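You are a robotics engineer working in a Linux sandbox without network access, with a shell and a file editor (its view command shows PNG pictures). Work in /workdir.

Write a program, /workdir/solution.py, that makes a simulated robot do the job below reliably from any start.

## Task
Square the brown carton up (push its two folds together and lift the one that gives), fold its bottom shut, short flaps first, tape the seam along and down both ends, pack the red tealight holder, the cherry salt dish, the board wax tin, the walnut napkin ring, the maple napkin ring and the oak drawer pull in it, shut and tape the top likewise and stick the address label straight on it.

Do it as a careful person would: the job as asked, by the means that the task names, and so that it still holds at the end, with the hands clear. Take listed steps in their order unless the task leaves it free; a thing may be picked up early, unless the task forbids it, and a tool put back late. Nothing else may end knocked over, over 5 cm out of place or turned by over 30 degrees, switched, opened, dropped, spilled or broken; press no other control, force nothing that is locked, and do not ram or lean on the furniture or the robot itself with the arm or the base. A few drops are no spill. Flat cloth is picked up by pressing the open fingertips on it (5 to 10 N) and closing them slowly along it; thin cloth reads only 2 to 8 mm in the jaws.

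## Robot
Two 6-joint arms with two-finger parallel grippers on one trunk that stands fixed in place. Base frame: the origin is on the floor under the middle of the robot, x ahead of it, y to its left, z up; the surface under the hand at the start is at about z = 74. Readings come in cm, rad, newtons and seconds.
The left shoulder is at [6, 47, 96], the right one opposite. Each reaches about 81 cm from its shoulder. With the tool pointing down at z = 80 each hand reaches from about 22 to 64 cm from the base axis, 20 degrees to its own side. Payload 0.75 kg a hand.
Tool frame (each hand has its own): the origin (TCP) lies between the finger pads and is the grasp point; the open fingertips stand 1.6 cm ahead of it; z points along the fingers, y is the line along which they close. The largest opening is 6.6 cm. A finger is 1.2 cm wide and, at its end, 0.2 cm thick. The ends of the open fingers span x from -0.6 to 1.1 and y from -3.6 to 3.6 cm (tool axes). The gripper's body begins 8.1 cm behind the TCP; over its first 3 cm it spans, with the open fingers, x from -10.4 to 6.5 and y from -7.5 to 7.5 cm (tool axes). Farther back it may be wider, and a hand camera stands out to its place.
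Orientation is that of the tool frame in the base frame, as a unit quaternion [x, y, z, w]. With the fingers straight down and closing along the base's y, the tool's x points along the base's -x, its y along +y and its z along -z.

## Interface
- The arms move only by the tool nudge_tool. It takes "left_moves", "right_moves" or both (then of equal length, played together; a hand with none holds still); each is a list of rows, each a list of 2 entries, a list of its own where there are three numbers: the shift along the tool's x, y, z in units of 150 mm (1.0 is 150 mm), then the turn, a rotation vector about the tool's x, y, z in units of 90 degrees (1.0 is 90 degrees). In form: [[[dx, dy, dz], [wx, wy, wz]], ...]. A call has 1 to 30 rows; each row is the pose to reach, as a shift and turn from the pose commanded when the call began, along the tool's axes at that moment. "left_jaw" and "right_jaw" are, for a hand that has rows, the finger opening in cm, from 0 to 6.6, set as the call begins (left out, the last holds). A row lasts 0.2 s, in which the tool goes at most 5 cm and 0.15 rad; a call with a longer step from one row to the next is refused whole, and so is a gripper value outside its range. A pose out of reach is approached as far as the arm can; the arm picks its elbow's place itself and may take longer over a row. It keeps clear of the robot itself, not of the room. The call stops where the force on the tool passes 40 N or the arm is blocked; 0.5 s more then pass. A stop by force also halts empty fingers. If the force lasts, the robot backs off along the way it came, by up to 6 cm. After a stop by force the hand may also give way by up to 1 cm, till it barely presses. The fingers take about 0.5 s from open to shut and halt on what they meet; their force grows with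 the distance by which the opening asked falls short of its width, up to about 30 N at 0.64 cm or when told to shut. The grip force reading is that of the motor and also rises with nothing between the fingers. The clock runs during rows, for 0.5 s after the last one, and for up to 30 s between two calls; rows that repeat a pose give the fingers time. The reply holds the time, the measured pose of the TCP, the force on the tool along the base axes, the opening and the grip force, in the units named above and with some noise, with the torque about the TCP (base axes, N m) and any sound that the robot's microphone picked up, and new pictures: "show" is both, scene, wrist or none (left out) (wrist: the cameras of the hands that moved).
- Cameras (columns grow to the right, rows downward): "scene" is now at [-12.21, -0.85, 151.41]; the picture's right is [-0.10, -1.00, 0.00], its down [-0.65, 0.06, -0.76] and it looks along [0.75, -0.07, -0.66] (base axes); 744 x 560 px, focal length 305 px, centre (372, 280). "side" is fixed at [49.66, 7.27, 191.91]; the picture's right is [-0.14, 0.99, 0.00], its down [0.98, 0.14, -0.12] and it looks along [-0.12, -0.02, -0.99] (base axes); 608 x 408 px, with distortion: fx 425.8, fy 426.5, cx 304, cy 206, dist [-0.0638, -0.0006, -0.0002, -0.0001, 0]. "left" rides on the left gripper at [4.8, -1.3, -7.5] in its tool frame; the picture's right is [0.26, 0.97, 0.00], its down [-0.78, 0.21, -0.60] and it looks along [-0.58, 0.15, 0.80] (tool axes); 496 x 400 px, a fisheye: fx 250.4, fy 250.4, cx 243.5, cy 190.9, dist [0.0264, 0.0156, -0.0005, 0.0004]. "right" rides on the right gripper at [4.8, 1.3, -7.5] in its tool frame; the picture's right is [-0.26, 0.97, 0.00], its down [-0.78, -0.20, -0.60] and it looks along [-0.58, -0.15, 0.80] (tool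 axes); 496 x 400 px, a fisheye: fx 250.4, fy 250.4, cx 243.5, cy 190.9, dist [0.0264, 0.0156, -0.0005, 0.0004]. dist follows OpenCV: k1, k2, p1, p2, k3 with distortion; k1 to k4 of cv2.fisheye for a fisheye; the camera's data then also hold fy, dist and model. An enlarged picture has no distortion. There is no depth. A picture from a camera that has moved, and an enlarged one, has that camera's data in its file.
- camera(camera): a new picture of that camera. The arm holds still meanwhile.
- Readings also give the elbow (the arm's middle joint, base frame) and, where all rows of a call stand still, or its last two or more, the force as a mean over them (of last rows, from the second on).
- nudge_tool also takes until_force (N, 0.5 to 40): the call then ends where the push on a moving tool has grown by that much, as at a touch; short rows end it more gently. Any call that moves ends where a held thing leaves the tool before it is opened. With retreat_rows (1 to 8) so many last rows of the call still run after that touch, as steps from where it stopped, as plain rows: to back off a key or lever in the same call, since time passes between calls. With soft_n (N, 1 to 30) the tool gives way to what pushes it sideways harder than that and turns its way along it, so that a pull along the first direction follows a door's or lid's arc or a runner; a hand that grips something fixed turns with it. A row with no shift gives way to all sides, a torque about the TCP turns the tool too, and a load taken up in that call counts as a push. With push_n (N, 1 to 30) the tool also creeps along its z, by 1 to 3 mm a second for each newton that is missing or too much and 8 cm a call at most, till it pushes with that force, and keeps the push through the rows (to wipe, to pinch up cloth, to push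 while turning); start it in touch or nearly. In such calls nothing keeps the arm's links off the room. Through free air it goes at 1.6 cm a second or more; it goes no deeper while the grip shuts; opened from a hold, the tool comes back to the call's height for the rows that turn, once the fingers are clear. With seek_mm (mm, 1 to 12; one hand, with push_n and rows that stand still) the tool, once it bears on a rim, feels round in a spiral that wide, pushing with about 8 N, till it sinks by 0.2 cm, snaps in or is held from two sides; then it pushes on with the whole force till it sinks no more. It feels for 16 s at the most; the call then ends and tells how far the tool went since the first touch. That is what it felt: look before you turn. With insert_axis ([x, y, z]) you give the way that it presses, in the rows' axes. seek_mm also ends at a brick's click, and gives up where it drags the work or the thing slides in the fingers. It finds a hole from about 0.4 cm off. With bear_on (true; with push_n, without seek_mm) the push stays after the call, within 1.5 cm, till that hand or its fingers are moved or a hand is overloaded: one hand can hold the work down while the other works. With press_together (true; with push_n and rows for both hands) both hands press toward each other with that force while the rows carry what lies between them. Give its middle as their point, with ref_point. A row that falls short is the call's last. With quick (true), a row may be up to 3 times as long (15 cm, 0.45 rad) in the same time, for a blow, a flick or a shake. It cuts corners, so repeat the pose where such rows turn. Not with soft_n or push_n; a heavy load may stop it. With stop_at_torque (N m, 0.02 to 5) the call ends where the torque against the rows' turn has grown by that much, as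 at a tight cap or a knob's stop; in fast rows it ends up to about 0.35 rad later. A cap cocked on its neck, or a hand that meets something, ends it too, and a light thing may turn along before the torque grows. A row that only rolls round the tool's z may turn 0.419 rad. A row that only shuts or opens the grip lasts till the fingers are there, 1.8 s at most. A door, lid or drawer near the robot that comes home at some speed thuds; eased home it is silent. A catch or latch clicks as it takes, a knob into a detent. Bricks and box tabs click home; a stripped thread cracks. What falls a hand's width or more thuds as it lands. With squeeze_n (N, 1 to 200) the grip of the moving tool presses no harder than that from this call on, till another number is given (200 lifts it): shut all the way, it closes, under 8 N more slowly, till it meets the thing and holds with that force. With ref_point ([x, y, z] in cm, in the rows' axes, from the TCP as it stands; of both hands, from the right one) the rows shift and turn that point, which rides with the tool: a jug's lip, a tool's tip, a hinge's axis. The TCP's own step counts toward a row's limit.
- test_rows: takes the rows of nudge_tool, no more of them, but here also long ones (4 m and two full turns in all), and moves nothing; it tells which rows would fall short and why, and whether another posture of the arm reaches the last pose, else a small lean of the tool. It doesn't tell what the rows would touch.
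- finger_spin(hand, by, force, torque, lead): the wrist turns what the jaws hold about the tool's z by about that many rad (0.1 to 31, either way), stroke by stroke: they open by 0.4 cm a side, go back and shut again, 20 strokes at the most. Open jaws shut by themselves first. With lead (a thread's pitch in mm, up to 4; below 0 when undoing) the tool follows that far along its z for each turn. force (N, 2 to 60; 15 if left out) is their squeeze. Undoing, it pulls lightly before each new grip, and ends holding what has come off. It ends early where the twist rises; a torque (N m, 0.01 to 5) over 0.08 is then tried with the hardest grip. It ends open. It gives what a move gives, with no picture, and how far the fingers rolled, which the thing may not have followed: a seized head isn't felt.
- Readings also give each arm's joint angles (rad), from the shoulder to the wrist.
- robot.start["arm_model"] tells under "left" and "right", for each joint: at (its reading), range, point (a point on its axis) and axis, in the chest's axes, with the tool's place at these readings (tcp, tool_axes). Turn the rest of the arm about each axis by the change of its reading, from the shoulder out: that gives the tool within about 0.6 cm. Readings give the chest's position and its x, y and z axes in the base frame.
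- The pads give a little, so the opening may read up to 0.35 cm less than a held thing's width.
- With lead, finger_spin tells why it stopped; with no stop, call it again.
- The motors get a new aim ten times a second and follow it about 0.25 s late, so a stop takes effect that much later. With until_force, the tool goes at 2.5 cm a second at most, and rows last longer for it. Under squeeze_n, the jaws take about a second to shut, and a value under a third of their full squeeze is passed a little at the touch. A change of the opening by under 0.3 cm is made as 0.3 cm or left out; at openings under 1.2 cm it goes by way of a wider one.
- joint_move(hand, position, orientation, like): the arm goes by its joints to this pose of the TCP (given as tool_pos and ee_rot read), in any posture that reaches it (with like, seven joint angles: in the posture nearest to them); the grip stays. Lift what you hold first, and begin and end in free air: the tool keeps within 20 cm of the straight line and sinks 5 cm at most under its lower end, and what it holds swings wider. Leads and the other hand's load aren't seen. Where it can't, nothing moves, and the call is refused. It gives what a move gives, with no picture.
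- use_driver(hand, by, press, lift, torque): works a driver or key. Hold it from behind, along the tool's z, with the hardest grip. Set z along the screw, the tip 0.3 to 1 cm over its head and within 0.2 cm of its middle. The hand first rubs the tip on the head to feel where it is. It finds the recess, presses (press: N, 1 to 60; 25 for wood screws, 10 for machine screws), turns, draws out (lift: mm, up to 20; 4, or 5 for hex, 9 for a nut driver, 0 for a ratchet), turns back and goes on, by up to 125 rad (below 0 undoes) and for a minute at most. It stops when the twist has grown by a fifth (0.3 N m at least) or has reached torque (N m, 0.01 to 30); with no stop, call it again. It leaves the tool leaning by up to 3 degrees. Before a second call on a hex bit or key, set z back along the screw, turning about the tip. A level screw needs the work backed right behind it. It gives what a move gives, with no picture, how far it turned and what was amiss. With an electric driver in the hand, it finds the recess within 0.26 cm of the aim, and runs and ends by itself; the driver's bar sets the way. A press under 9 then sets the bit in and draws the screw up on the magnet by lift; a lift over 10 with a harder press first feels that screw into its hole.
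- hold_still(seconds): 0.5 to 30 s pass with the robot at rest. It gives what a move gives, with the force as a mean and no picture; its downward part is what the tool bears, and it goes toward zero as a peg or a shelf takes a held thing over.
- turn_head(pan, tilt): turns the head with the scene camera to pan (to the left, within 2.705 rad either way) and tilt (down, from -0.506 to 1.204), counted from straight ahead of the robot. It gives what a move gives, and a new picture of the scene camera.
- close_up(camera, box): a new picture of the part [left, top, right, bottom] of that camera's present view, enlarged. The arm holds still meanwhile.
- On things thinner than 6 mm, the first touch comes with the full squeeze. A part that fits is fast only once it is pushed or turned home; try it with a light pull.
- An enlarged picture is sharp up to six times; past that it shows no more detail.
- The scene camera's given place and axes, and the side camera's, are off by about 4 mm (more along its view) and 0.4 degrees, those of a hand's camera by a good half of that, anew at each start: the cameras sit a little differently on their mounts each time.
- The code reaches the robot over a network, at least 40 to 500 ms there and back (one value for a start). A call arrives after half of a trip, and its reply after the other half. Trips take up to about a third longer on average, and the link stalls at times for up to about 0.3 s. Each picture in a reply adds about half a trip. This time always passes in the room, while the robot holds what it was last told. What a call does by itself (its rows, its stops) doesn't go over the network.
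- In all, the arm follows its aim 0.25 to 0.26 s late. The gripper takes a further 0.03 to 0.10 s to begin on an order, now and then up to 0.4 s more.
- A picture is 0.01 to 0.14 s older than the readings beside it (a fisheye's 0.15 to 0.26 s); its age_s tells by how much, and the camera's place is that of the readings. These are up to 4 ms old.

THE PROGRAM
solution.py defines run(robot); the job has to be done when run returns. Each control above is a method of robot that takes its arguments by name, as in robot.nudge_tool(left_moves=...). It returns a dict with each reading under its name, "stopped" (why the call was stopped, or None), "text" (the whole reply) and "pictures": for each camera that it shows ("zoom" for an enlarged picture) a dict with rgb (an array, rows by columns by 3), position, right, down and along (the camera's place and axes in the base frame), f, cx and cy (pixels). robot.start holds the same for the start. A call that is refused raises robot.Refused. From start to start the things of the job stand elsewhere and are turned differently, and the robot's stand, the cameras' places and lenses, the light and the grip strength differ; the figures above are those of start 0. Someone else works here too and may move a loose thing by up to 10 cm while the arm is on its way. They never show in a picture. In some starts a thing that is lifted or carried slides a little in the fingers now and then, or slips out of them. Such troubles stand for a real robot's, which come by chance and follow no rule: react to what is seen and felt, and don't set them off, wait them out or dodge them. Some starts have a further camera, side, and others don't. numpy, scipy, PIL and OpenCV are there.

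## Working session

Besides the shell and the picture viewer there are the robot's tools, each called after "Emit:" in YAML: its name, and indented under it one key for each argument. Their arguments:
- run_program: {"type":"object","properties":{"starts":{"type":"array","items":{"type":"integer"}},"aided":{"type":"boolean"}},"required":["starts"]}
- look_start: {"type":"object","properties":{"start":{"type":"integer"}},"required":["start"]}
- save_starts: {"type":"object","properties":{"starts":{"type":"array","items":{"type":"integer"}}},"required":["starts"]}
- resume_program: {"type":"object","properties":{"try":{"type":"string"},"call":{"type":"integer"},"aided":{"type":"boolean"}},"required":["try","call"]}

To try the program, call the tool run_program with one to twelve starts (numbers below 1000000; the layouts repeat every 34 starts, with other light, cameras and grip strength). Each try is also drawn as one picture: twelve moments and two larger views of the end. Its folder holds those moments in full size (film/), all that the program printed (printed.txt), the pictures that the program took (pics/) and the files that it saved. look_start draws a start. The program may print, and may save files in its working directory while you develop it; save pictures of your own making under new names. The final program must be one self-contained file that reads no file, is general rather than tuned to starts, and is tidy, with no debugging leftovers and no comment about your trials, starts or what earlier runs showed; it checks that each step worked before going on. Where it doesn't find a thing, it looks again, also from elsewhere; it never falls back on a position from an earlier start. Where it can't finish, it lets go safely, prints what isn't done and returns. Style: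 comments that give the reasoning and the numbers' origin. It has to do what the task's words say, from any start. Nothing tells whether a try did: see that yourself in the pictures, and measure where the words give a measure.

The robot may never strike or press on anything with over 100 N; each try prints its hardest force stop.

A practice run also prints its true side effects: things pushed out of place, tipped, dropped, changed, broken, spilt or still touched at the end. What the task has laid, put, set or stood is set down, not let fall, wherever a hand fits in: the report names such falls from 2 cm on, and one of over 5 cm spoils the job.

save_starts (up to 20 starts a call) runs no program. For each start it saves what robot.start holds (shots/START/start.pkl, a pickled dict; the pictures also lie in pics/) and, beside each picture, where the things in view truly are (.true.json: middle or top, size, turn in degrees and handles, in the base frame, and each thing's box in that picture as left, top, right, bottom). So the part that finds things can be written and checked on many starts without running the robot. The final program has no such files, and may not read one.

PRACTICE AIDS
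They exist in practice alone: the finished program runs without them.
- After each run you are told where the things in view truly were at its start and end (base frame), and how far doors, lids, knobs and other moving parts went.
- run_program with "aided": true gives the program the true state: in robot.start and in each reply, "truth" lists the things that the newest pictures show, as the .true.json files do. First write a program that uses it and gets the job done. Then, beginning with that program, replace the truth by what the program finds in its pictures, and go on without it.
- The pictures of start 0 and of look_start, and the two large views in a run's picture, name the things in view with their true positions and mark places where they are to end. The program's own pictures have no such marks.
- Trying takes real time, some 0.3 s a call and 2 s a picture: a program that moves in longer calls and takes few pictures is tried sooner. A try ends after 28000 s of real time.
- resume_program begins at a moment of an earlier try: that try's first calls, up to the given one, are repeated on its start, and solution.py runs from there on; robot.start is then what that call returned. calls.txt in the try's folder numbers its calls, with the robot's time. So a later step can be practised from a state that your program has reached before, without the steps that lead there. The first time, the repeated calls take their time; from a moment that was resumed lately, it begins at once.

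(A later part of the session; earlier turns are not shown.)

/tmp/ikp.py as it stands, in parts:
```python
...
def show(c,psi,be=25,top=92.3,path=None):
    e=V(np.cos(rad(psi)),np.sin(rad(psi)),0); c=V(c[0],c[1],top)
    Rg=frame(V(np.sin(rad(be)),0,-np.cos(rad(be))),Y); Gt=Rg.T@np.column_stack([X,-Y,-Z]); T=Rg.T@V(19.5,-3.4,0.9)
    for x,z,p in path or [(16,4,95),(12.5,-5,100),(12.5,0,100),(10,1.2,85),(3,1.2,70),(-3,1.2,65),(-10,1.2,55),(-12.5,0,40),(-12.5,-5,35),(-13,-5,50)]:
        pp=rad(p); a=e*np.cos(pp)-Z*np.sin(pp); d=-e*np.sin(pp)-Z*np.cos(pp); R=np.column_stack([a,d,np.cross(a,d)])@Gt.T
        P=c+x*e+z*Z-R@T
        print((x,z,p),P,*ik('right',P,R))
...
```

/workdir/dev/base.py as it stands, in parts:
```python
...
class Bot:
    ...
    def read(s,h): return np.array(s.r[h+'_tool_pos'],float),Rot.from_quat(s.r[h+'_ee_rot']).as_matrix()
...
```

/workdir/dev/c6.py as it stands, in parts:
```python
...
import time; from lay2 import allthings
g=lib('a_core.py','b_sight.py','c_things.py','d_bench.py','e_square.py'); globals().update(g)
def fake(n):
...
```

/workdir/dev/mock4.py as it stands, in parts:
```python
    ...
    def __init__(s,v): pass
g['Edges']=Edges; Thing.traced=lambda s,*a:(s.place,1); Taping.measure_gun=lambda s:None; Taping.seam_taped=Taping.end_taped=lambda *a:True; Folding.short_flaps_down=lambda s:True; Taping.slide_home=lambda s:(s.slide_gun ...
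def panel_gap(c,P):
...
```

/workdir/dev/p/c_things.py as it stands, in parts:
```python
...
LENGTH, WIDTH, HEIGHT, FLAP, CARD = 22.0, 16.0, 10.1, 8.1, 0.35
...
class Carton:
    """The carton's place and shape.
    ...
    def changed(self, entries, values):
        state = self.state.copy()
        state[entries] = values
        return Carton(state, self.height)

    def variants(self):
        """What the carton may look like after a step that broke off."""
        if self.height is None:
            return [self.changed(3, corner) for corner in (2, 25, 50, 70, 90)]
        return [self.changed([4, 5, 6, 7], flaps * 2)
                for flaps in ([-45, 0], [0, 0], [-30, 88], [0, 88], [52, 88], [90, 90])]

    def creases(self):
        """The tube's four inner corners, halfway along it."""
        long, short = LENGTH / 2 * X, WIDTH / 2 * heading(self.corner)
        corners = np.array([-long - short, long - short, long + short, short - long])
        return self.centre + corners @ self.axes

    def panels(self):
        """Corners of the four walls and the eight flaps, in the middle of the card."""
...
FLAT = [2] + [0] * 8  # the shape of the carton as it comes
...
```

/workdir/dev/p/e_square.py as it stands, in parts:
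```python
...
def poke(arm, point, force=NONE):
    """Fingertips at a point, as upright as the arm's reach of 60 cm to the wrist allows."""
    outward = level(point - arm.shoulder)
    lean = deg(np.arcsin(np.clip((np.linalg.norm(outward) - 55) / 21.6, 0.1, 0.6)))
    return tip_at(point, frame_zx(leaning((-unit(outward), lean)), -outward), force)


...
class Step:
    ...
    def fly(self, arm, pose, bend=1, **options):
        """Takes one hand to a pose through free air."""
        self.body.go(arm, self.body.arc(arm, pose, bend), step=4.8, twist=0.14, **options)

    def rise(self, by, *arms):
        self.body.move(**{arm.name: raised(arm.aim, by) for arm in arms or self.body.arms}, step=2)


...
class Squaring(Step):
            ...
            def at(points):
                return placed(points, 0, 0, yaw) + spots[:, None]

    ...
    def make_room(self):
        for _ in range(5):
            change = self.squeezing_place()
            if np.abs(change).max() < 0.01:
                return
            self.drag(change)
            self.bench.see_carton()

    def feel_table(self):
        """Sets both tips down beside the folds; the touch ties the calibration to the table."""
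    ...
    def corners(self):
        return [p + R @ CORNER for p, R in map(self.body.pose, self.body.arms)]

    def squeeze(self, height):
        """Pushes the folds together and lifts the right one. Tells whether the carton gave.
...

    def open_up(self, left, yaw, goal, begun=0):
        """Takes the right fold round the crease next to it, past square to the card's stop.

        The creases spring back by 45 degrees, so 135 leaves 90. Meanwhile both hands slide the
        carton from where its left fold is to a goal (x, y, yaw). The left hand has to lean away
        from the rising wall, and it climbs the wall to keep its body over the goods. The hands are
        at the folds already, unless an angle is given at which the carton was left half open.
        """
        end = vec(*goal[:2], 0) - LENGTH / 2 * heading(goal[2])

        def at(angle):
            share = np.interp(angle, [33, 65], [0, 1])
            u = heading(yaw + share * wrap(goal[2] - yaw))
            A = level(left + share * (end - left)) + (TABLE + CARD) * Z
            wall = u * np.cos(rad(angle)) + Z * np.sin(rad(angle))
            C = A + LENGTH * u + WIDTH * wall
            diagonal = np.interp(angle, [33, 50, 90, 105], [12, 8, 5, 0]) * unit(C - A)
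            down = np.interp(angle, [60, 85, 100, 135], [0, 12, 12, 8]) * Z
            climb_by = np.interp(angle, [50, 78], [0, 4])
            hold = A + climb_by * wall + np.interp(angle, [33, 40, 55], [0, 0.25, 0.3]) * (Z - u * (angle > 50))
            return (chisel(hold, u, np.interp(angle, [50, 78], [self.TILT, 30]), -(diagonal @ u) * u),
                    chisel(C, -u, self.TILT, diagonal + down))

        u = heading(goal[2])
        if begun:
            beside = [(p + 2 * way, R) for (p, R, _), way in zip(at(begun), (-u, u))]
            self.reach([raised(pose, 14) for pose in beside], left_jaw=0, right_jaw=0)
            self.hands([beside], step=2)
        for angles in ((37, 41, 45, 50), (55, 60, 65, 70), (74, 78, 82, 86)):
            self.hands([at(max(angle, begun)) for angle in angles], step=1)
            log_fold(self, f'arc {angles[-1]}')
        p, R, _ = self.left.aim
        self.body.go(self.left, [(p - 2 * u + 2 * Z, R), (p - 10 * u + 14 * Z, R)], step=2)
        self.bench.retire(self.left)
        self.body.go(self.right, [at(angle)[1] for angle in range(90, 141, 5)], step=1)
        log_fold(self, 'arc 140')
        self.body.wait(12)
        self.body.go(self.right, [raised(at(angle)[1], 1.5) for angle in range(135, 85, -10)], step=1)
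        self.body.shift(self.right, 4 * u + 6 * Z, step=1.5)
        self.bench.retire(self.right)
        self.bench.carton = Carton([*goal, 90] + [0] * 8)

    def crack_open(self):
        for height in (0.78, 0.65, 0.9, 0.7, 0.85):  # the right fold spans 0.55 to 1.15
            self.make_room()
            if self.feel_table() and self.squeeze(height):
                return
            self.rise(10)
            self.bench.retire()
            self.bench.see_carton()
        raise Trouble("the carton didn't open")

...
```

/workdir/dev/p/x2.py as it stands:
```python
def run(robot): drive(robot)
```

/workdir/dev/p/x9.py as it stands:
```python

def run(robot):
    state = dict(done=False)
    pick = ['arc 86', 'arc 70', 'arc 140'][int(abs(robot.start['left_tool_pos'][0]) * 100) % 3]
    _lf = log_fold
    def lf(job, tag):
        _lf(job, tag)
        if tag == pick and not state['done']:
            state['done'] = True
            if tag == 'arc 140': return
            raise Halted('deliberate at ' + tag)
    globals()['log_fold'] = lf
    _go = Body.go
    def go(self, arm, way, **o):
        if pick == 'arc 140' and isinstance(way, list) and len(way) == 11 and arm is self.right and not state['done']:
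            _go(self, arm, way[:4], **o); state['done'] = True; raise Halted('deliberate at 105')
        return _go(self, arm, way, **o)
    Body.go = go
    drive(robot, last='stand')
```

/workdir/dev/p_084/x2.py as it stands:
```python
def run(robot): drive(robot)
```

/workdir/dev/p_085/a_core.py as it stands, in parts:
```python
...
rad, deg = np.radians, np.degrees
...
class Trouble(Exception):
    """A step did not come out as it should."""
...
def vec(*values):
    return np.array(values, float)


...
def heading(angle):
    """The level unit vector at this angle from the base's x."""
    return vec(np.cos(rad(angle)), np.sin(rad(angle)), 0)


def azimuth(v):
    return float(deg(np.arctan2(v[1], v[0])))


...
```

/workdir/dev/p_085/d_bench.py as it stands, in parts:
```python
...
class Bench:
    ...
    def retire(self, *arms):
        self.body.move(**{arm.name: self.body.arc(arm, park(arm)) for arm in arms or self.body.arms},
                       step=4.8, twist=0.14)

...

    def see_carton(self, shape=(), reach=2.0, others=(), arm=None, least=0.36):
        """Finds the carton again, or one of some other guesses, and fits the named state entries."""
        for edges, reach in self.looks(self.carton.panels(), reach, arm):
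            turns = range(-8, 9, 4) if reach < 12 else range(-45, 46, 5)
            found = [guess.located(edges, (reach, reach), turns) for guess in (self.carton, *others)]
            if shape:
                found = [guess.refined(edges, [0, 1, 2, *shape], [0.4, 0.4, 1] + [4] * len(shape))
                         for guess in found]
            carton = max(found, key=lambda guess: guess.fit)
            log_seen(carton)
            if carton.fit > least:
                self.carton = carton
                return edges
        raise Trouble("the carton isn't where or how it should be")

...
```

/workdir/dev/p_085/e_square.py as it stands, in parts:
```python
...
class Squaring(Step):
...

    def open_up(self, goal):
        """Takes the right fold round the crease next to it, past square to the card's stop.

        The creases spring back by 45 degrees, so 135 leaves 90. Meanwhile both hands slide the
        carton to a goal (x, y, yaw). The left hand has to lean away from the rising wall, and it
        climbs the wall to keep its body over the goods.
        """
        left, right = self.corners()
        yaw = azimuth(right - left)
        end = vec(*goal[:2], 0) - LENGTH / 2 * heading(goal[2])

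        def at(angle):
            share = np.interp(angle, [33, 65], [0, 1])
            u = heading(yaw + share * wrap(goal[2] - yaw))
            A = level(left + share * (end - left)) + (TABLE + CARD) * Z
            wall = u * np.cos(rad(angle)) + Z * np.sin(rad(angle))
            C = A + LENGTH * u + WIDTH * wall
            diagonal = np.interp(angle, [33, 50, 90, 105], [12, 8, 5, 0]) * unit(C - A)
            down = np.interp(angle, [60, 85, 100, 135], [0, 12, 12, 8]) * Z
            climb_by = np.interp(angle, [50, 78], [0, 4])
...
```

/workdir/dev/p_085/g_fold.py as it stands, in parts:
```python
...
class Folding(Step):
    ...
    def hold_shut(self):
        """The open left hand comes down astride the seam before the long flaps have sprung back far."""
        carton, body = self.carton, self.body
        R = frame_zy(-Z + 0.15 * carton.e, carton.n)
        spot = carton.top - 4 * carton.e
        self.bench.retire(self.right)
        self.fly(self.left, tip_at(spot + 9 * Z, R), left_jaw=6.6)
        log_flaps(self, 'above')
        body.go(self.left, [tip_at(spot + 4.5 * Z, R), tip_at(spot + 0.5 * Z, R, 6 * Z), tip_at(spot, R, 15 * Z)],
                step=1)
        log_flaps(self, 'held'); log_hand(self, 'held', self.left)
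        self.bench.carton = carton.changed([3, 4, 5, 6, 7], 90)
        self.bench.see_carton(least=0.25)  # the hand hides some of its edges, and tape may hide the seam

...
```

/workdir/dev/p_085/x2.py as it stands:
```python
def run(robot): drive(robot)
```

```bash
cd /workdir/dev/p; python3 - <<'E'
s=open('e_square.py').read()
a=s.index("    def open_up(self, left"); b=s.index("        def at(angle):")
s=s[:a]+'''    def open_up(self, goal):
        """Takes the right fold round the crease next to it, past square to the card's stop.

        The creases spring back by 45 degrees, so 135 leaves 90. Meanwhile both hands slide the
        carton to a goal (x, y, yaw). The left hand has to lean away from the rising wall, and it
        climbs the wall to keep its body over the goods.
        """
        left, right = self.corners()
        yaw = azimuth(right - left)
        end = vec(*goal[:2], 0) - LENGTH / 2 * heading(goal[2])

'''+s[b:]
a=s.index("        u = heading(goal[2])\n        if begun:"); b=s.index("        for angles in ((37")
s=s[:a]+s[b:]
s=s.replace("at(max(angle, begun))","at(angle)").replace("""        p, R, _ = self.left.aim
        self.body.go(self.left, [(p - 2 * u""","""        p, R, _ = self.left.aim
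        u = heading(goal[2])
        self.body.go(self.left, [(p - 2 * u""")
a=s.index("    def crack_open(self):")
s=s[:a]+'''    def flatten(self):
        """Presses a half open carton flat again; the hands know their way only from there."""
        carton = self.carton
        top = carton.panels()[2].mean(axis=0) + CARD / 2 * Z

        def pressing(angle, lift=0, force=0):
            sweep = WIDTH * ((np.cos(rad(angle)) - np.cos(rad(carton.corner))) * carton.e +
                             (np.sin(rad(angle)) - np.sin(rad(carton.corner))) * Z)
            return poke(self.right, top + sweep + lift * Z, force * Z)

        self.fly(self.right, pressing(carton.corner, 8), right_jaw=0)
        self.body.go(self.right, [pressing(angle, 0, 4) for angle in np.linspace(carton.corner, 2, 8)] +
                     [pressing(2, 0, 20)], step=1, hold=10)
        self.body.go(self.right, pressing(2, 12), step=2)
        self.bench.retire(self.right)
        self.bench.carton = Carton([*(carton.creases()[0] + (LENGTH + WIDTH) / 2 * carton.e)[:2], carton.yaw] + FLAT)
        self.bench.see_carton(shape=[3], reach=4)

    def run(self):
        if self.carton.corner > 80:  # an earlier attempt has done it after all
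            return
        if self.carton.corner > 10:
            self.flatten()
        for height in (0.78, 0.65, 0.9, 0.7, 0.85):  # the right fold spans 0.55 to 1.15
            self.make_room()
            if self.feel_table() and self.squeeze(height + WIDTH * rad(self.carton.corner - 2)):
                break
            self.rise(10)
            self.bench.retire()
            self.bench.see_carton()
        else:
            raise Trouble("the carton didn't open")
        self.open_up((38, min(self.carton.centre[1] + 4, 7), -90))
        self.bench.see_carton(shape=[3], reach=4, arm=self.left)
        if self.carton.corner < 75:
            raise Trouble('the carton has sprung back')
'''
open('e_square.py','w').write(s)
s=open('c_things.py').read()
s=s.replace("""            return [self.changed(3, corner) for corner in (2, 25, 50, 70, 90)]
""","""            return [self.changed(3, corner) for corner in (2, *range(10, 91, 8))]
""")
open('c_things.py','w').write(s)
s=open('d_bench.py').read()
s=s.replace("others=(), arm=None, least=0.36):","others=(), arm=None, hidden=0.0):")
s=s.replace("""            if carton.fit > least:
""","""            if carton.fit + hidden > (0.36 if carton.flaps.max() > 45 else 0.46):  # open flaps show best
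""")
s=s.replace("""        \"\"\"Finds the carton again, or one of some other guesses, and fits the named state entries.\"\"\"
""","""        \"\"\"Finds the carton again, or one of some other guesses, and fits the named state entries.

        Hidden is the share of its edges that can't be expected to show.
        \"\"\"
""")
open('d_bench.py','w').write(s)
s=open('g_fold.py').read()
s=s.replace("see_carton(least=0.25)  # the hand hides some of its edges, and tape may hide the seam","see_carton(hidden=0.11)  # by the hand, and the seam perhaps by tape")
open('g_fold.py','w').write(s)
E
sed -i 's/Labelling.inspect=lambda s:0/Labelling.inspect=lambda s:0; Labelling.still_in_feeder=lambda s:False/' ../mock4.py
./mk [a-w]_*.py dev.py x2.py; cd ..; export PYTHONPATH=.:$PYTHONPATH; OMP_NUM_THREADS=1 timeout 550 python3 mock4.py 2>&1 | grep -c '!'; cd p; sed -i "s/pick = \['arc 86', 'arc 70', 'arc 140'\]/pick = ['arc 86', 'arc 70', 'arc 50']/" x9.py; ./mk [a-w]_*.py dev.py x9.py; grep -n "WIDTH / 2 \* np.sin(rad(self.corner))" c_things.py
```

```text
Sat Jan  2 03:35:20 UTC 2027
0
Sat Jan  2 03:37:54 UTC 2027
113:            self.centre = vec(x, y, TABLE + CARD + WIDTH / 2 * np.sin(rad(self.corner)))
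```

Emit:
run_program:
  starts: [2,7,9,10]
  aided: true

```text
start 2: the program ran to its end; ended at 331 s after 159 calls; force stops 0; side effects: none; picture: runs/090_start2/film.png
truly, at the start (base frame, cm): brown carton middle [47.5, 6.7, 74.2], turned -99.0 degrees; red tealight holder middle [54.6, 38.9, 76.9], turned -88.0 degrees; brown carton inside top [43.1, 7.4, 82.3], turned -99.0 degrees; cherry salt dish middle [37.6, 29.3, 76.7], turned -88.0 degrees; board wax tin middle [55.0, 30.1, 76.3], turned -88.0 degrees; walnut napkin ring middle [37.2, 38.1, 76.7], turned -88.0 degrees; maple napkin ring middle [46.3, 29.7, 76.7], turned -88.0 degrees; oak drawer pull middle [45.9, 38.5, 76.9], turned -88.0 degrees; address label middle [56.0, -47.8, 81.5], turned -126.0 degrees; brown carton back bottom flap middle [36.1, -7.7, 75.1], turned to 0.0 degrees (shut 90.0, open 0.0); brown carton back wall middle [45.1, -9.1, 75.1], turned to 178.0 degrees (shut 90.0, open 0.0); order board middle [46.1, 34.1, 74.6], turned -88.0 degrees; brown carton front bottom flap middle [38.4, 8.1, 74.2], turned to 0.0 degrees (shut 90.0, open 0.0); brown carton left bottom flap middle [39.3, 11.0, 74.8], turned to 0.0 degrees (shut 90.0, open 0.0); brown carton back top flap middle [54.1, -10.5, 75.1], turned to 0.0 degrees (shut 90.0, open 0.0); brown carton left wall middle [47.9, 9.7, 74.8], turned to 2.0 degrees (shut 90.0, open 0.0)
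truly, at the end (base frame, cm): brown carton middle [30.3, -7.7, 87.1], turned -33.0 degrees; red tealight holder middle [54.6, 38.9, 76.9], turned -88.0 degrees; brown carton inside top [34.8, -0.9, 91.6], turned -33.0 degrees; cherry salt dish middle [37.6, 29.3, 76.7], turned -88.0 degrees; board wax tin middle [55.0, 30.1, 76.3], turned -88.0 degrees; walnut napkin ring middle [37.2, 38.1, 76.7], turned -88.0 degrees; maple napkin ring middle [46.3, 29.7, 76.7], turned -88.0 degrees; oak drawer pull middle [45.9, 38.5, 76.9], turned -88.0 degrees; address label middle [56.0, -47.8, 81.5], turned -126.0 degrees; red tape gun middle [43.3, -28.2, 76.9], turned -8.0 degrees; brown carton front bottom flap middle [30.3, -7.7, 96.3], turned to 0.2 degrees (shut 90.0, open 0.0); order board middle [46.1, 34.1, 74.6], turned -88.0 degrees; brown carton left bottom flap middle [26.0, 5.0, 95.9], turned to 0.1 degrees (shut 90.0, open 0.0); brown carton right bottom flap middle [44.6, -7.4, 95.9], turned to 0.0 degrees (shut 90.0, open 0.0); brown carton back bottom flap middle [40.3, 5.2, 96.3], turned to 0.2 degrees (shut 90.0, open 0.0); brown carton left wall middle [26.0, 5.0, 87.1], turned to 85.7 degrees (shut 90.0, open 0.0)
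truly, parts that move: brown carton back bottom flap turns from 90 (shut) to 0 (open) degrees: 0 at the start, -6.2 to 0.6 on the way, 0.2 at the end; brown carton back wall turns from 90 (shut) to 0 (open) degrees: 178 at the start, 45 to 178 on the way, 94.3 at the end; brown carton front bottom flap turns from 90 (shut) to 0 (open) degrees: 0 at the start, 0 to 0.2 on the way, 0.2 at the end; brown carton left bottom flap turns from 90 (shut) to 0 (open) degrees: 0 at the start, 0 to 0.1 on the way, 0.1 at the end; brown carton back top flap turns from 90 (shut) to 0 (open) degrees: 0 at the start, 0 to 0.3 on the way, 0.3 at the end; brown carton left wall turns from 90 (shut) to 0 (open) degrees: 2 at the start, 2 to 135 on the way, 85.7 at the end; brown carton left top flap turns from 90 (shut) to 0 (open) degrees: 0 at the start, 0 to 0.1 on the way, 0.1 at the end; brown carton front top flap turns from 90 (shut) to 0 (open) degrees: 0 at the start, 0 to 0 on the way, 0 at the end
Trouble with squaring the carton up: deliberate at arc 86.
The carton is packed, taped and labelled.

start 7: the program ran to its end; ended at 275 s after 127 calls; force stops 0; side effects: none; picture: runs/090_start7/film.png
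truly, at the start (base frame, cm): red tealight holder middle [58.1, 25.1, 76.9], turned 170.0 degrees; brown carton inside top [41.4, 5.4, 82.3], turned -92.0 degrees; cherry salt dish middle [52.5, 43.8, 76.7], turned 170.0 degrees; board wax tin middle [49.4, 26.7, 76.3], turned 170.0 degrees; walnut napkin ring middle [61.2, 42.2, 76.7], turned 170.0 degrees; maple napkin ring middle [51.0, 35.2, 76.7], turned 170.0 degrees; oak drawer pull middle [59.6, 33.7, 76.9], turned 170.0 degrees; address label middle [47.3, -46.3, 81.5], turned -95.0 degrees; brown carton back bottom flap middle [36.3, -10.5, 75.1], turned to 0.0 degrees (shut 90.0, open 0.0); brown carton front bottom flap middle [36.8, 5.5, 74.2], turned to 0.0 degrees (shut 90.0, open 0.0); brown carton left bottom flap middle [37.2, 8.5, 74.8], turned to 0.0 degrees (shut 90.0, open 0.0); brown carton back wall middle [45.5, -10.8, 75.1], turned to 178.0 degrees (shut 90.0, open 0.0); brown carton left wall middle [46.0, 8.2, 74.8], turned to 2.0 degrees (shut 90.0, open 0.0); order board middle [55.3, 34.4, 74.6], turned 170.0 degrees; brown carton left top flap middle [54.7, 8.0, 74.8], turned to 0.0 degrees (shut 90.0, open 0.0); brown carton back top flap middle [54.6, -11.0, 75.1], turned to 0.0 degrees (shut 90.0, open 0.0)
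truly, at the end (base frame, cm): brown carton middle [29.6, -8.3, 87.1], turned -34.0 degrees; red tealight holder middle [58.1, 25.1, 76.9], turned 170.0 degrees; brown carton inside top [34.2, -1.5, 91.6], turned -34.0 degrees; cherry salt dish middle [52.5, 43.8, 76.7], turned 170.0 degrees; board wax tin middle [49.4, 26.7, 76.3], turned 170.0 degrees; walnut napkin ring middle [61.2, 42.2, 76.7], turned 170.0 degrees; maple napkin ring middle [51.0, 35.2, 76.7], turned 170.0 degrees; oak drawer pull middle [59.6, 33.7, 76.9], turned 170.0 degrees; address label middle [47.3, -46.3, 81.5], turned -95.0 degrees; label feeder middle [50.5, -46.6, 77.7], turned -95.0 degrees; brown carton front bottom flap middle [29.6, -8.2, 96.3], turned to 0.3 degrees (shut 90.0, open 0.0); red tape gun middle [43.4, -28.5, 76.9], turned -10.0 degrees; brown carton left bottom flap middle [25.3, 4.5, 95.9], turned to 0.0 degrees (shut 90.0, open 0.0); brown carton right bottom flap middle [43.8, -8.0, 95.9], turned to 0.0 degrees (shut 90.0, open 0.0); brown carton back bottom flap middle [39.6, 4.7, 96.3], turned to 0.3 degrees (shut 90.0, open 0.0); brown carton left wall middle [25.3, 4.5, 87.1], turned to 86.3 degrees (shut 90.0, open 0.0)
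truly, parts that move: brown carton back bottom flap turns from 90 (shut) to 0 (open) degrees: 0 at the start, -5.7 to 0.6 on the way, 0.3 at the end; brown carton front bottom flap turns from 90 (shut) to 0 (open) degrees: 0 at the start, 0 to 0.3 on the way, 0.3 at the end; brown carton left bottom flap turns from 90 (shut) to 0 (open) degrees: 0 at the start, 0 to 0 on the way, 0 at the end; brown carton back wall turns from 90 (shut) to 0 (open) degrees: 178 at the start, 45 to 178 on the way, 93.7 at the end; brown carton left wall turns from 90 (shut) to 0 (open) degrees: 2 at the start, 2 to 135 on the way, 86.3 at the end; brown carton left top flap turns from 90 (shut) to 0 (open) degrees: 0 at the start, 0 to 0 on the way, 0 at the end; brown carton back top flap turns from 90 (shut) to 0 (open) degrees: 0 at the start, 0 to 0.3 on the way, 0.3 at the end; brown carton front top flap turns from 90 (shut) to 0 (open) degrees: 0 at the start, 0 to 0 on the way, 0 at the end
Trouble with squaring the carton up: deliberate at arc 86.
The carton is packed, taped and labelled.

start 9: the program ran to its end; ended at 244 s after 120 calls; force stops 0; side effects: none; picture: runs/090_start9/film.png
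truly, at the start (base frame, cm): brown carton middle [42.8, 8.9, 74.2], turned -101.0 degrees; red tealight holder middle [50.5, 34.1, 76.9], turned 100.0 degrees; brown carton inside top [38.4, 9.8, 82.3], turned -101.0 degrees; cherry salt dish middle [66.1, 45.8, 76.7], turned 100.0 degrees; board wax tin middle [48.9, 42.8, 76.3], turned 100.0 degrees; walnut napkin ring middle [67.6, 37.1, 76.7], turned 100.0 degrees; maple napkin ring middle [57.5, 44.3, 76.7], turned 100.0 degrees; oak drawer pull middle [59.0, 35.6, 76.9], turned 100.0 degrees; address label middle [57.6, -47.2, 81.5], turned -80.0 degrees; brown carton back bottom flap middle [30.7, -5.0, 75.1], turned to 0.0 degrees (shut 90.0, open 0.0); brown carton back wall middle [39.6, -6.8, 75.1], turned to 178.0 degrees (shut 90.0, open 0.0); brown carton front bottom flap middle [33.8, 10.7, 74.2], turned to 0.0 degrees (shut 90.0, open 0.0); brown carton left bottom flap middle [34.8, 13.6, 74.8], turned to 0.0 degrees (shut 90.0, open 0.0); brown carton left wall middle [43.4, 11.9, 74.8], turned to 2.0 degrees (shut 90.0, open 0.0); brown carton back top flap middle [48.6, -8.6, 75.1], turned to 0.0 degrees (shut 90.0, open 0.0); brown carton front top flap middle [51.8, 7.1, 74.2], turned to 0.0 degrees (shut 90.0, open 0.0)
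truly, at the end (base frame, cm): brown carton middle [29.9, -7.6, 87.1], turned -34.0 degrees; red tealight holder middle [50.5, 34.1, 76.9], turned 100.0 degrees; brown carton inside top [34.5, -0.8, 91.6], turned -34.0 degrees; cherry salt dish middle [66.1, 45.8, 76.7], turned 100.0 degrees; board wax tin middle [48.9, 42.8, 76.3], turned 100.0 degrees; walnut napkin ring middle [67.6, 37.1, 76.7], turned 100.0 degrees; maple napkin ring middle [57.5, 44.3, 76.7], turned 100.0 degrees; oak drawer pull middle [59.0, 35.6, 76.9], turned 100.0 degrees; address label middle [57.6, -47.2, 81.5], turned -80.0 degrees; brown carton front bottom flap middle [29.9, -7.6, 96.3], turned to 0.1 degrees (shut 90.0, open 0.0); brown carton left bottom flap middle [25.6, 5.1, 95.9], turned to 0.1 degrees (shut 90.0, open 0.0); red tape gun middle [48.6, -29.7, 76.9], turned -5.0 degrees; brown carton back bottom flap middle [39.8, 5.4, 96.3], turned to 0.4 degrees (shut 90.0, open 0.0); brown carton right bottom flap middle [44.2, -7.3, 95.9], turned to 0.2 degrees (shut 90.0, open 0.0); brown carton left wall middle [25.6, 5.1, 87.1], turned to 86.2 degrees (shut 90.0, open 0.0); order board middle [58.3, 39.9, 74.6], turned 100.0 degrees
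truly, parts that move: brown carton back bottom flap turns from 90 (shut) to 0 (open) degrees: 0 at the start, -5.4 to 0.6 on the way, 0.4 at the end; brown carton back wall turns from 90 (shut) to 0 (open) degrees: 178 at the start, 45 to 178 on the way, 93.8 at the end; brown carton front bottom flap turns from 90 (shut) to 0 (open) degrees: 0 at the start, 0 to 0.7 on the way, 0.1 at the end; brown carton left bottom flap turns from 90 (shut) to 0 (open) degrees: 0 at the start, 0 to 0.5 on the way, 0.1 at the end; brown carton left wall turns from 90 (shut) to 0 (open) degrees: 2 at the start, 2 to 135 on the way, 86.2 at the end; brown carton back top flap turns from 90 (shut) to 0 (open) degrees: 0 at the start, -0.5 to 0 on the way, -0.3 at the end; brown carton front top flap turns from 90 (shut) to 0 (open) degrees: 0 at the start, 0 to 0.9 on the way, 0.1 at the end; brown carton left top flap turns from 90 (shut) to 0 (open) degrees: 0 at the start, 0 to 0.1 on the way, 0.1 at the end
Trouble with squaring the carton up: deliberate at arc 70.
The carton is packed, taped and labelled.

start 10: the program ran to its end; ended at 257 s after 126 calls; force stops 0; side effects: none; picture: runs/090_start10/film.png
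truly, at the start (base frame, cm): red tealight holder middle [60.0, 30.0, 76.9], turned -144.0 degrees; brown carton inside top [41.8, 6.4, 82.3], turned -105.0 degrees; cherry salt dish middle [42.7, 39.0, 76.7], turned -144.0 degrees; board wax tin middle [52.9, 24.9, 76.3], turned -144.0 degrees; walnut napkin ring middle [49.8, 44.1, 76.7], turned -144.0 degrees; maple napkin ring middle [47.8, 31.9, 76.7], turned -144.0 degrees; oak drawer pull middle [54.9, 37.1, 76.9], turned -144.0 degrees; address label middle [44.9, -47.7, 81.5], turned -124.0 degrees; brown carton back bottom flap middle [33.1, -7.8, 75.1], turned to 0.0 degrees (shut 90.0, open 0.0); brown carton back wall middle [42.0, -10.2, 75.1], turned to 178.0 degrees (shut 90.0, open 0.0); brown carton front bottom flap middle [37.3, 7.6, 74.2], turned to 0.0 degrees (shut 90.0, open 0.0); brown carton left bottom flap middle [38.4, 10.4, 74.8], turned to 0.0 degrees (shut 90.0, open 0.0); brown carton left wall middle [46.9, 8.2, 74.8], turned to 2.0 degrees (shut 90.0, open 0.0); brown carton back top flap middle [50.8, -12.6, 75.1], turned to 0.0 degrees (shut 90.0, open 0.0); brown carton front top flap middle [54.9, 2.9, 74.2], turned to 0.0 degrees (shut 90.0, open 0.0); brown carton left top flap middle [55.3, 5.9, 74.8], turned to 0.0 degrees (shut 90.0, open 0.0)
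truly, at the end (base frame, cm): brown carton middle [29.9, -7.4, 87.1], turned -34.0 degrees; red tealight holder middle [60.0, 30.0, 76.9], turned -144.0 degrees; brown carton inside top [34.5, -0.6, 91.6], turned -34.0 degrees; cherry salt dish middle [42.7, 39.0, 76.7], turned -144.0 degrees; board wax tin middle [52.9, 24.9, 76.3], turned -144.0 degrees; walnut napkin ring middle [49.8, 44.1, 76.7], turned -144.0 degrees; maple napkin ring middle [47.8, 31.9, 76.7], turned -144.0 degrees; oak drawer pull middle [54.9, 37.1, 76.9], turned -144.0 degrees; address label middle [44.9, -47.7, 81.5], turned -124.0 degrees; label feeder middle [47.7, -49.6, 77.7], turned -124.0 degrees; brown carton front bottom flap middle [29.9, -7.4, 96.3], turned to 0.5 degrees (shut 90.0, open 0.0); red tape gun middle [44.6, -29.3, 76.9], turned -8.0 degrees; brown carton left bottom flap middle [25.6, 5.3, 95.9], turned to -0.4 degrees (shut 90.0, open 0.0); order board middle [51.4, 34.5, 74.6], turned -144.0 degrees; brown carton back bottom flap middle [39.8, 5.6, 96.3], turned to 0.2 degrees (shut 90.0, open 0.0); brown carton right bottom flap middle [44.1, -7.1, 95.9], turned to 0.9 degrees (shut 90.0, open 0.0)
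truly, parts that move: brown carton back bottom flap turns from 90 (shut) to 0 (open) degrees: 0 at the start, -5.3 to 0.6 on the way, 0.2 at the end; brown carton back wall turns from 90 (shut) to 0 (open) degrees: 178 at the start, 45 to 178 on the way, 93.6 at the end; brown carton front bottom flap turns from 90 (shut) to 0 (open) degrees: 0 at the start, 0 to 0.8 on the way, 0.5 at the end; brown carton left bottom flap turns from 90 (shut) to 0 (open) degrees: 0 at the start, -0.5 to 0 on the way, -0.4 at the end; brown carton left wall turns from 90 (shut) to 0 (open) degrees: 2 at the start, 2 to 135 on the way, 86.4 at the end; brown carton back top flap turns from 90 (shut) to 0 (open) degrees: 0 at the start, 0 to 0.2 on the way, 0.2 at the end; brown carton front top flap turns from 90 (shut) to 0 (open) degrees: 0 at the start, 0 to 1.2 on the way, 0.8 at the end; brown carton left top flap turns from 90 (shut) to 0 (open) degrees: 0 at the start, -1.1 to 0 on the way, -1 at the end
Trouble with squaring the carton up: deliberate at arc 70.
The carton is packed, taped and labelled.
```

```bash
cd /workdir/dev/p; ./mk [a-w]_*.py dev.py x2.py
```

```text
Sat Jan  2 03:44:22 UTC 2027
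```

Emit:
run_program:
  starts: [15,20,0,6,8,11,14,19,25,27,30,2]
  aided: true

```text
start 15: the program ran to its end; ended at 1027 s after 432 calls; force stops 0; side effects: none; picture: runs/091_start15/film.png
truly, at the start (base frame, cm): brown carton middle [40.7, -3.5, 74.2], turned -71.0 degrees; red tealight holder middle [40.6, 21.8, 76.9], turned 92.0 degrees; brown carton inside top [36.5, -5.0, 82.3], turned -71.0 degrees; cherry salt dish middle [57.6, 31.2, 76.7], turned 92.0 degrees; board wax tin middle [40.2, 30.5, 76.3], turned 92.0 degrees; walnut napkin ring middle [58.0, 22.5, 76.7], turned 92.0 degrees; maple napkin ring middle [48.9, 30.9, 76.7], turned 92.0 degrees; oak drawer pull middle [49.3, 22.1, 76.9], turned 92.0 degrees; address label middle [50.1, -60.8, 81.5], turned -73.0 degrees; brown carton left bottom flap middle [31.4, -3.6, 74.8], turned to 0.0 degrees (shut 90.0, open 0.0); brown carton front bottom flap middle [32.1, -6.5, 74.2], turned to 0.0 degrees (shut 90.0, open 0.0); order board middle [49.1, 26.5, 74.6], turned 92.0 degrees; brown carton left wall middle [39.7, -0.7, 74.8], turned to 2.0 degrees (shut 90.0, open 0.0); brown carton back bottom flap middle [37.3, -21.6, 75.1], turned to 0.0 degrees (shut 90.0, open 0.0); brown carton left top flap middle [48.0, 2.2, 74.8], turned to 0.0 degrees (shut 90.0, open 0.0); brown carton front top flap middle [49.3, -0.5, 74.2], turned to 0.0 degrees (shut 90.0, open 0.0)
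truly, at the end (base frame, cm): brown carton middle [33.5, -7.0, 79.2], turned 149.0 degrees; red tealight holder middle [39.2, 4.5, 76.2], turned -118.0 degrees; brown carton inside top [37.7, 0.0, 74.8], turned 149.0 degrees; cherry salt dish middle [36.8, -3.9, 76.0], turned 88.0 degrees; board wax tin middle [33.0, 6.5, 75.9], turned 92.0 degrees; walnut napkin ring middle [46.7, -1.5, 76.2], turned 73.0 degrees; maple napkin ring middle [43.0, -7.1, 76.2], turned 111.0 degrees; oak drawer pull middle [28.2, 1.6, 76.5], turned 40.0 degrees; address label middle [35.5, -3.9, 84.5], turned 60.0 degrees; red tape gun middle [41.7, -39.4, 76.9], turned 2.0 degrees; label feeder middle [53.2, -59.8, 77.7], turned -73.0 degrees; order board middle [49.1, 26.5, 74.6], turned 92.0 degrees
truly, parts that move: brown carton left bottom flap turns from 90 (shut) to 0 (open) degrees: 0 at the start, 0 to 152.2 on the way, 89.7 at the end; brown carton front bottom flap turns from 90 (shut) to 0 (open) degrees: 0 at the start, -3.4 to 90.4 on the way, 90 at the end; brown carton left wall turns from 90 (shut) to 0 (open) degrees: 2 at the start, 2 to 135 on the way, 89.4 at the end; brown carton back bottom flap turns from 90 (shut) to 0 (open) degrees: 0 at the start, -5.7 to 90.4 on the way, 90 at the end; brown carton left top flap turns from 90 (shut) to 0 (open) degrees: 0 at the start, 0 to 138.8 on the way, 90 at the end; brown carton front top flap turns from 90 (shut) to 0 (open) degrees: 0 at the start, -87 to 90.3 on the way, 90.2 at the end; brown carton back wall turns from 90 (shut) to 0 (open) degrees: 178 at the start, 45 to 178 on the way, 90.6 at the end; brown carton back top flap turns from 90 (shut) to 0 (open) degrees: 0 at the start, -86 to 90.3 on the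 way, 90.2 at the end
The carton is packed, taped and labelled.

start 20: the program ran to its end; ended at 898 s after 421 calls; force stops 0; side effects: none; picture: runs/091_start20/film.png
truly, at the start (base frame, cm): brown carton middle [44.9, -8.3, 74.2], turned -101.0 degrees; red tealight holder middle [43.9, 26.4, 76.9], turned 71.0 degrees; brown carton inside top [40.6, -7.5, 82.3], turned -101.0 degrees; cherry salt dish middle [63.2, 29.2, 76.7], turned 71.0 degrees; board wax tin middle [46.7, 34.7, 76.3], turned 71.0 degrees; walnut napkin ring middle [60.4, 20.8, 76.7], turned 71.0 degrees; maple napkin ring middle [55.0, 31.9, 76.7], turned 71.0 degrees; oak drawer pull middle [52.1, 23.6, 76.9], turned 71.0 degrees; address label middle [50.9, -58.1, 81.5], turned -119.0 degrees; brown carton left bottom flap middle [36.9, -3.7, 74.8], turned to 0.0 degrees (shut 90.0, open 0.0); brown carton front bottom flap middle [36.0, -6.6, 74.2], turned to 0.0 degrees (shut 90.0, open 0.0); brown carton left wall middle [45.5, -5.3, 74.8], turned to 2.0 degrees (shut 90.0, open 0.0); brown carton back bottom flap middle [33.0, -22.3, 75.1], turned to 0.0 degrees (shut 90.0, open 0.0); brown carton back wall middle [41.9, -24.0, 75.1], turned to 178.0 degrees (shut 90.0, open 0.0); brown carton left top flap middle [54.1, -7.0, 74.8], turned to 0.0 degrees (shut 90.0, open 0.0); brown carton front top flap middle [53.9, -10.0, 74.2], turned to 0.0 degrees (shut 90.0, open 0.0)
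truly, at the end (base frame, cm): brown carton middle [31.8, -8.2, 79.2], turned 151.0 degrees; red tealight holder middle [37.8, 3.5, 76.2], turned 60.0 degrees; brown carton inside top [35.7, -1.0, 74.8], turned 151.0 degrees; cherry salt dish middle [34.9, -4.8, 76.0], turned 132.0 degrees; board wax tin middle [31.3, 5.4, 75.9], turned 72.0 degrees; walnut napkin ring middle [45.1, -2.1, 76.2], turned 80.0 degrees; maple napkin ring middle [41.9, -8.0, 76.2], turned 74.0 degrees; oak drawer pull middle [26.3, 0.3, 76.5], turned 131.0 degrees; address label middle [33.8, -4.6, 84.5], turned 62.0 degrees; red tape gun middle [44.1, -43.3, 76.9], turned -1.0 degrees; label feeder middle [53.8, -59.7, 77.7], turned -119.0 degrees; order board middle [53.6, 27.8, 74.6], turned 71.0 degrees
truly, parts that move: brown carton left bottom flap turns from 90 (shut) to 0 (open) degrees: 0 at the start, 0 to 150 on the way, 89.7 at the end; brown carton front bottom flap turns from 90 (shut) to 0 (open) degrees: 0 at the start, -4.3 to 90.5 on the way, 90 at the end; brown carton left wall turns from 90 (shut) to 0 (open) degrees: 2 at the start, 2 to 135 on the way, 90.4 at the end; brown carton back bottom flap turns from 90 (shut) to 0 (open) degrees: 0 at the start, -6.1 to 90.5 on the way, 90 at the end; brown carton back wall turns from 90 (shut) to 0 (open) degrees: 178 at the start, 45 to 178 on the way, 89.6 at the end; brown carton left top flap turns from 90 (shut) to 0 (open) degrees: 0 at the start, 0 to 140.9 on the way, 90 at the end; brown carton front top flap turns from 90 (shut) to 0 (open) degrees: 0 at the start, -86.4 to 90.3 on the way, 90.2 at the end; brown carton back top flap turns from 90 (shut) to 0 (open) degrees: 0 at the start, -87.2 to 90.3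 on the way, 90.2 at the end
The carton is packed, taped and labelled.

start 0: the program ran to its end; ended at 948 s after 425 calls; force stops 0; side effects: none; picture: runs/091_start0/film.png
truly, at the start (base frame, cm): brown carton middle [39.8, 10.6, 74.2], turned -98.0 degrees; red tealight holder middle [53.3, 31.2, 76.9], turned 126.0 degrees; brown carton inside top [35.4, 11.3, 82.3], turned -98.0 degrees; cherry salt dish middle [62.1, 48.6, 76.7], turned 126.0 degrees; board wax tin middle [48.1, 38.3, 76.3], turned 126.0 degrees; walnut napkin ring middle [67.3, 41.5, 76.7], turned 126.0 degrees; maple napkin ring middle [55.1, 43.5, 76.7], turned 126.0 degrees; oak drawer pull middle [60.3, 36.3, 76.9], turned 126.0 degrees; address label middle [55.0, -46.5, 81.5], turned -88.0 degrees; brown carton back bottom flap middle [28.6, -3.9, 75.1], turned to 0.0 degrees (shut 90.0, open 0.0); brown carton back wall middle [37.6, -5.2, 75.1], turned to 178.0 degrees (shut 90.0, open 0.0); brown carton front bottom flap middle [30.8, 11.9, 74.2], turned to 0.0 degrees (shut 90.0, open 0.0); brown carton left bottom flap middle [31.6, 14.8, 74.8], turned to 0.0 degrees (shut 90.0, open 0.0); brown carton left wall middle [40.3, 13.6, 74.8], turned to 2.0 degrees (shut 90.0, open 0.0); brown carton back top flap middle [46.7, -6.5, 75.1], turned to 0.0 degrees (shut 90.0, open 0.0); brown carton front top flap middle [48.9, 9.4, 74.2], turned to 0.0 degrees (shut 90.0, open 0.0)
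truly, at the end (base frame, cm): brown carton middle [32.5, -8.0, 79.2], turned 150.0 degrees; red tealight holder middle [38.9, 3.8, 76.0], turned 153.0 degrees; brown carton inside top [36.5, -0.9, 74.8], turned 150.0 degrees; cherry salt dish middle [35.7, -5.1, 76.0], turned 129.0 degrees; board wax tin middle [32.0, 5.8, 75.9], turned 107.0 degrees; walnut napkin ring middle [45.9, -2.1, 76.2], turned 135.0 degrees; maple napkin ring middle [42.6, -7.9, 76.2], turned 135.0 degrees; oak drawer pull middle [27.1, 0.6, 76.5], turned -174.0 degrees; address label middle [34.3, -4.4, 84.5], turned 60.0 degrees; red tape gun middle [43.7, -27.7, 76.9], turned 4.0 degrees; label feeder middle [58.3, -46.4, 77.7], turned -88.0 degrees; order board middle [57.7, 39.9, 74.6], turned 126.0 degrees
truly, parts that move: brown carton back bottom flap turns from 90 (shut) to 0 (open) degrees: 0 at the start, -5.6 to 90.5 on the way, 90 at the end; brown carton back wall turns from 90 (shut) to 0 (open) degrees: 178 at the start, 45 to 178 on the way, 89.9 at the end; brown carton front bottom flap turns from 90 (shut) to 0 (open) degrees: 0 at the start, -2.8 to 90.4 on the way, 90 at the end; brown carton left bottom flap turns from 90 (shut) to 0 (open) degrees: 0 at the start, 0 to 154.3 on the way, 89.7 at the end; brown carton left wall turns from 90 (shut) to 0 (open) degrees: 2 at the start, 2 to 135 on the way, 90.1 at the end; brown carton back top flap turns from 90 (shut) to 0 (open) degrees: 0 at the start, -85.9 to 90.3 on the way, 90.2 at the end; brown carton front top flap turns from 90 (shut) to 0 (open) degrees: 0 at the start, -87.1 to 90.3 on the way, 90.2 at the end; brown carton left top flap turns from 90 (shut) to 0 (open) degrees: 0 at the start, 0 to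 141.3 on the way, 90 at the end
The carton is packed, taped and labelled.

start 6: the program ran to its end; ended at 982 s after 438 calls; force stops 1, the hardest at 48 N; side effects: none; picture: runs/091_start6/film.png
truly, at the start (base frame, cm): red tealight holder middle [29.4, 48.3, 76.9], turned 10.0 degrees; brown carton inside top [39.2, 7.9, 82.3], turned -82.0 degrees; cherry salt dish middle [41.3, 32.8, 76.7], turned 10.0 degrees; board wax tin middle [38.1, 49.9, 76.3], turned 10.0 degrees; walnut napkin ring middle [32.6, 31.2, 76.7], turned 10.0 degrees; maple napkin ring middle [39.7, 41.3, 76.7], turned 10.0 degrees; oak drawer pull middle [31.0, 39.7, 76.9], turned 10.0 degrees; address label middle [49.2, -48.1, 81.5], turned -87.0 degrees; brown carton front bottom flap middle [34.6, 7.2, 74.2], turned to 0.0 degrees (shut 90.0, open 0.0); brown carton left bottom flap middle [34.6, 10.3, 74.8], turned to 0.0 degrees (shut 90.0, open 0.0); brown carton back bottom flap middle [36.7, -8.6, 75.1], turned to 0.0 degrees (shut 90.0, open 0.0); brown carton left wall middle [43.2, 11.4, 74.8], turned to 2.0 degrees (shut 90.0, open 0.0); order board middle [35.4, 40.5, 74.6], turned 10.0 degrees; brown carton back wall middle [45.8, -7.4, 75.1], turned to 178.0 degrees (shut 90.0, open 0.0); brown carton left top flap middle [51.9, 12.6, 74.8], turned to 0.0 degrees (shut 90.0, open 0.0); brown carton front top flap middle [52.7, 9.7, 74.2], turned to 0.0 degrees (shut 90.0, open 0.0)
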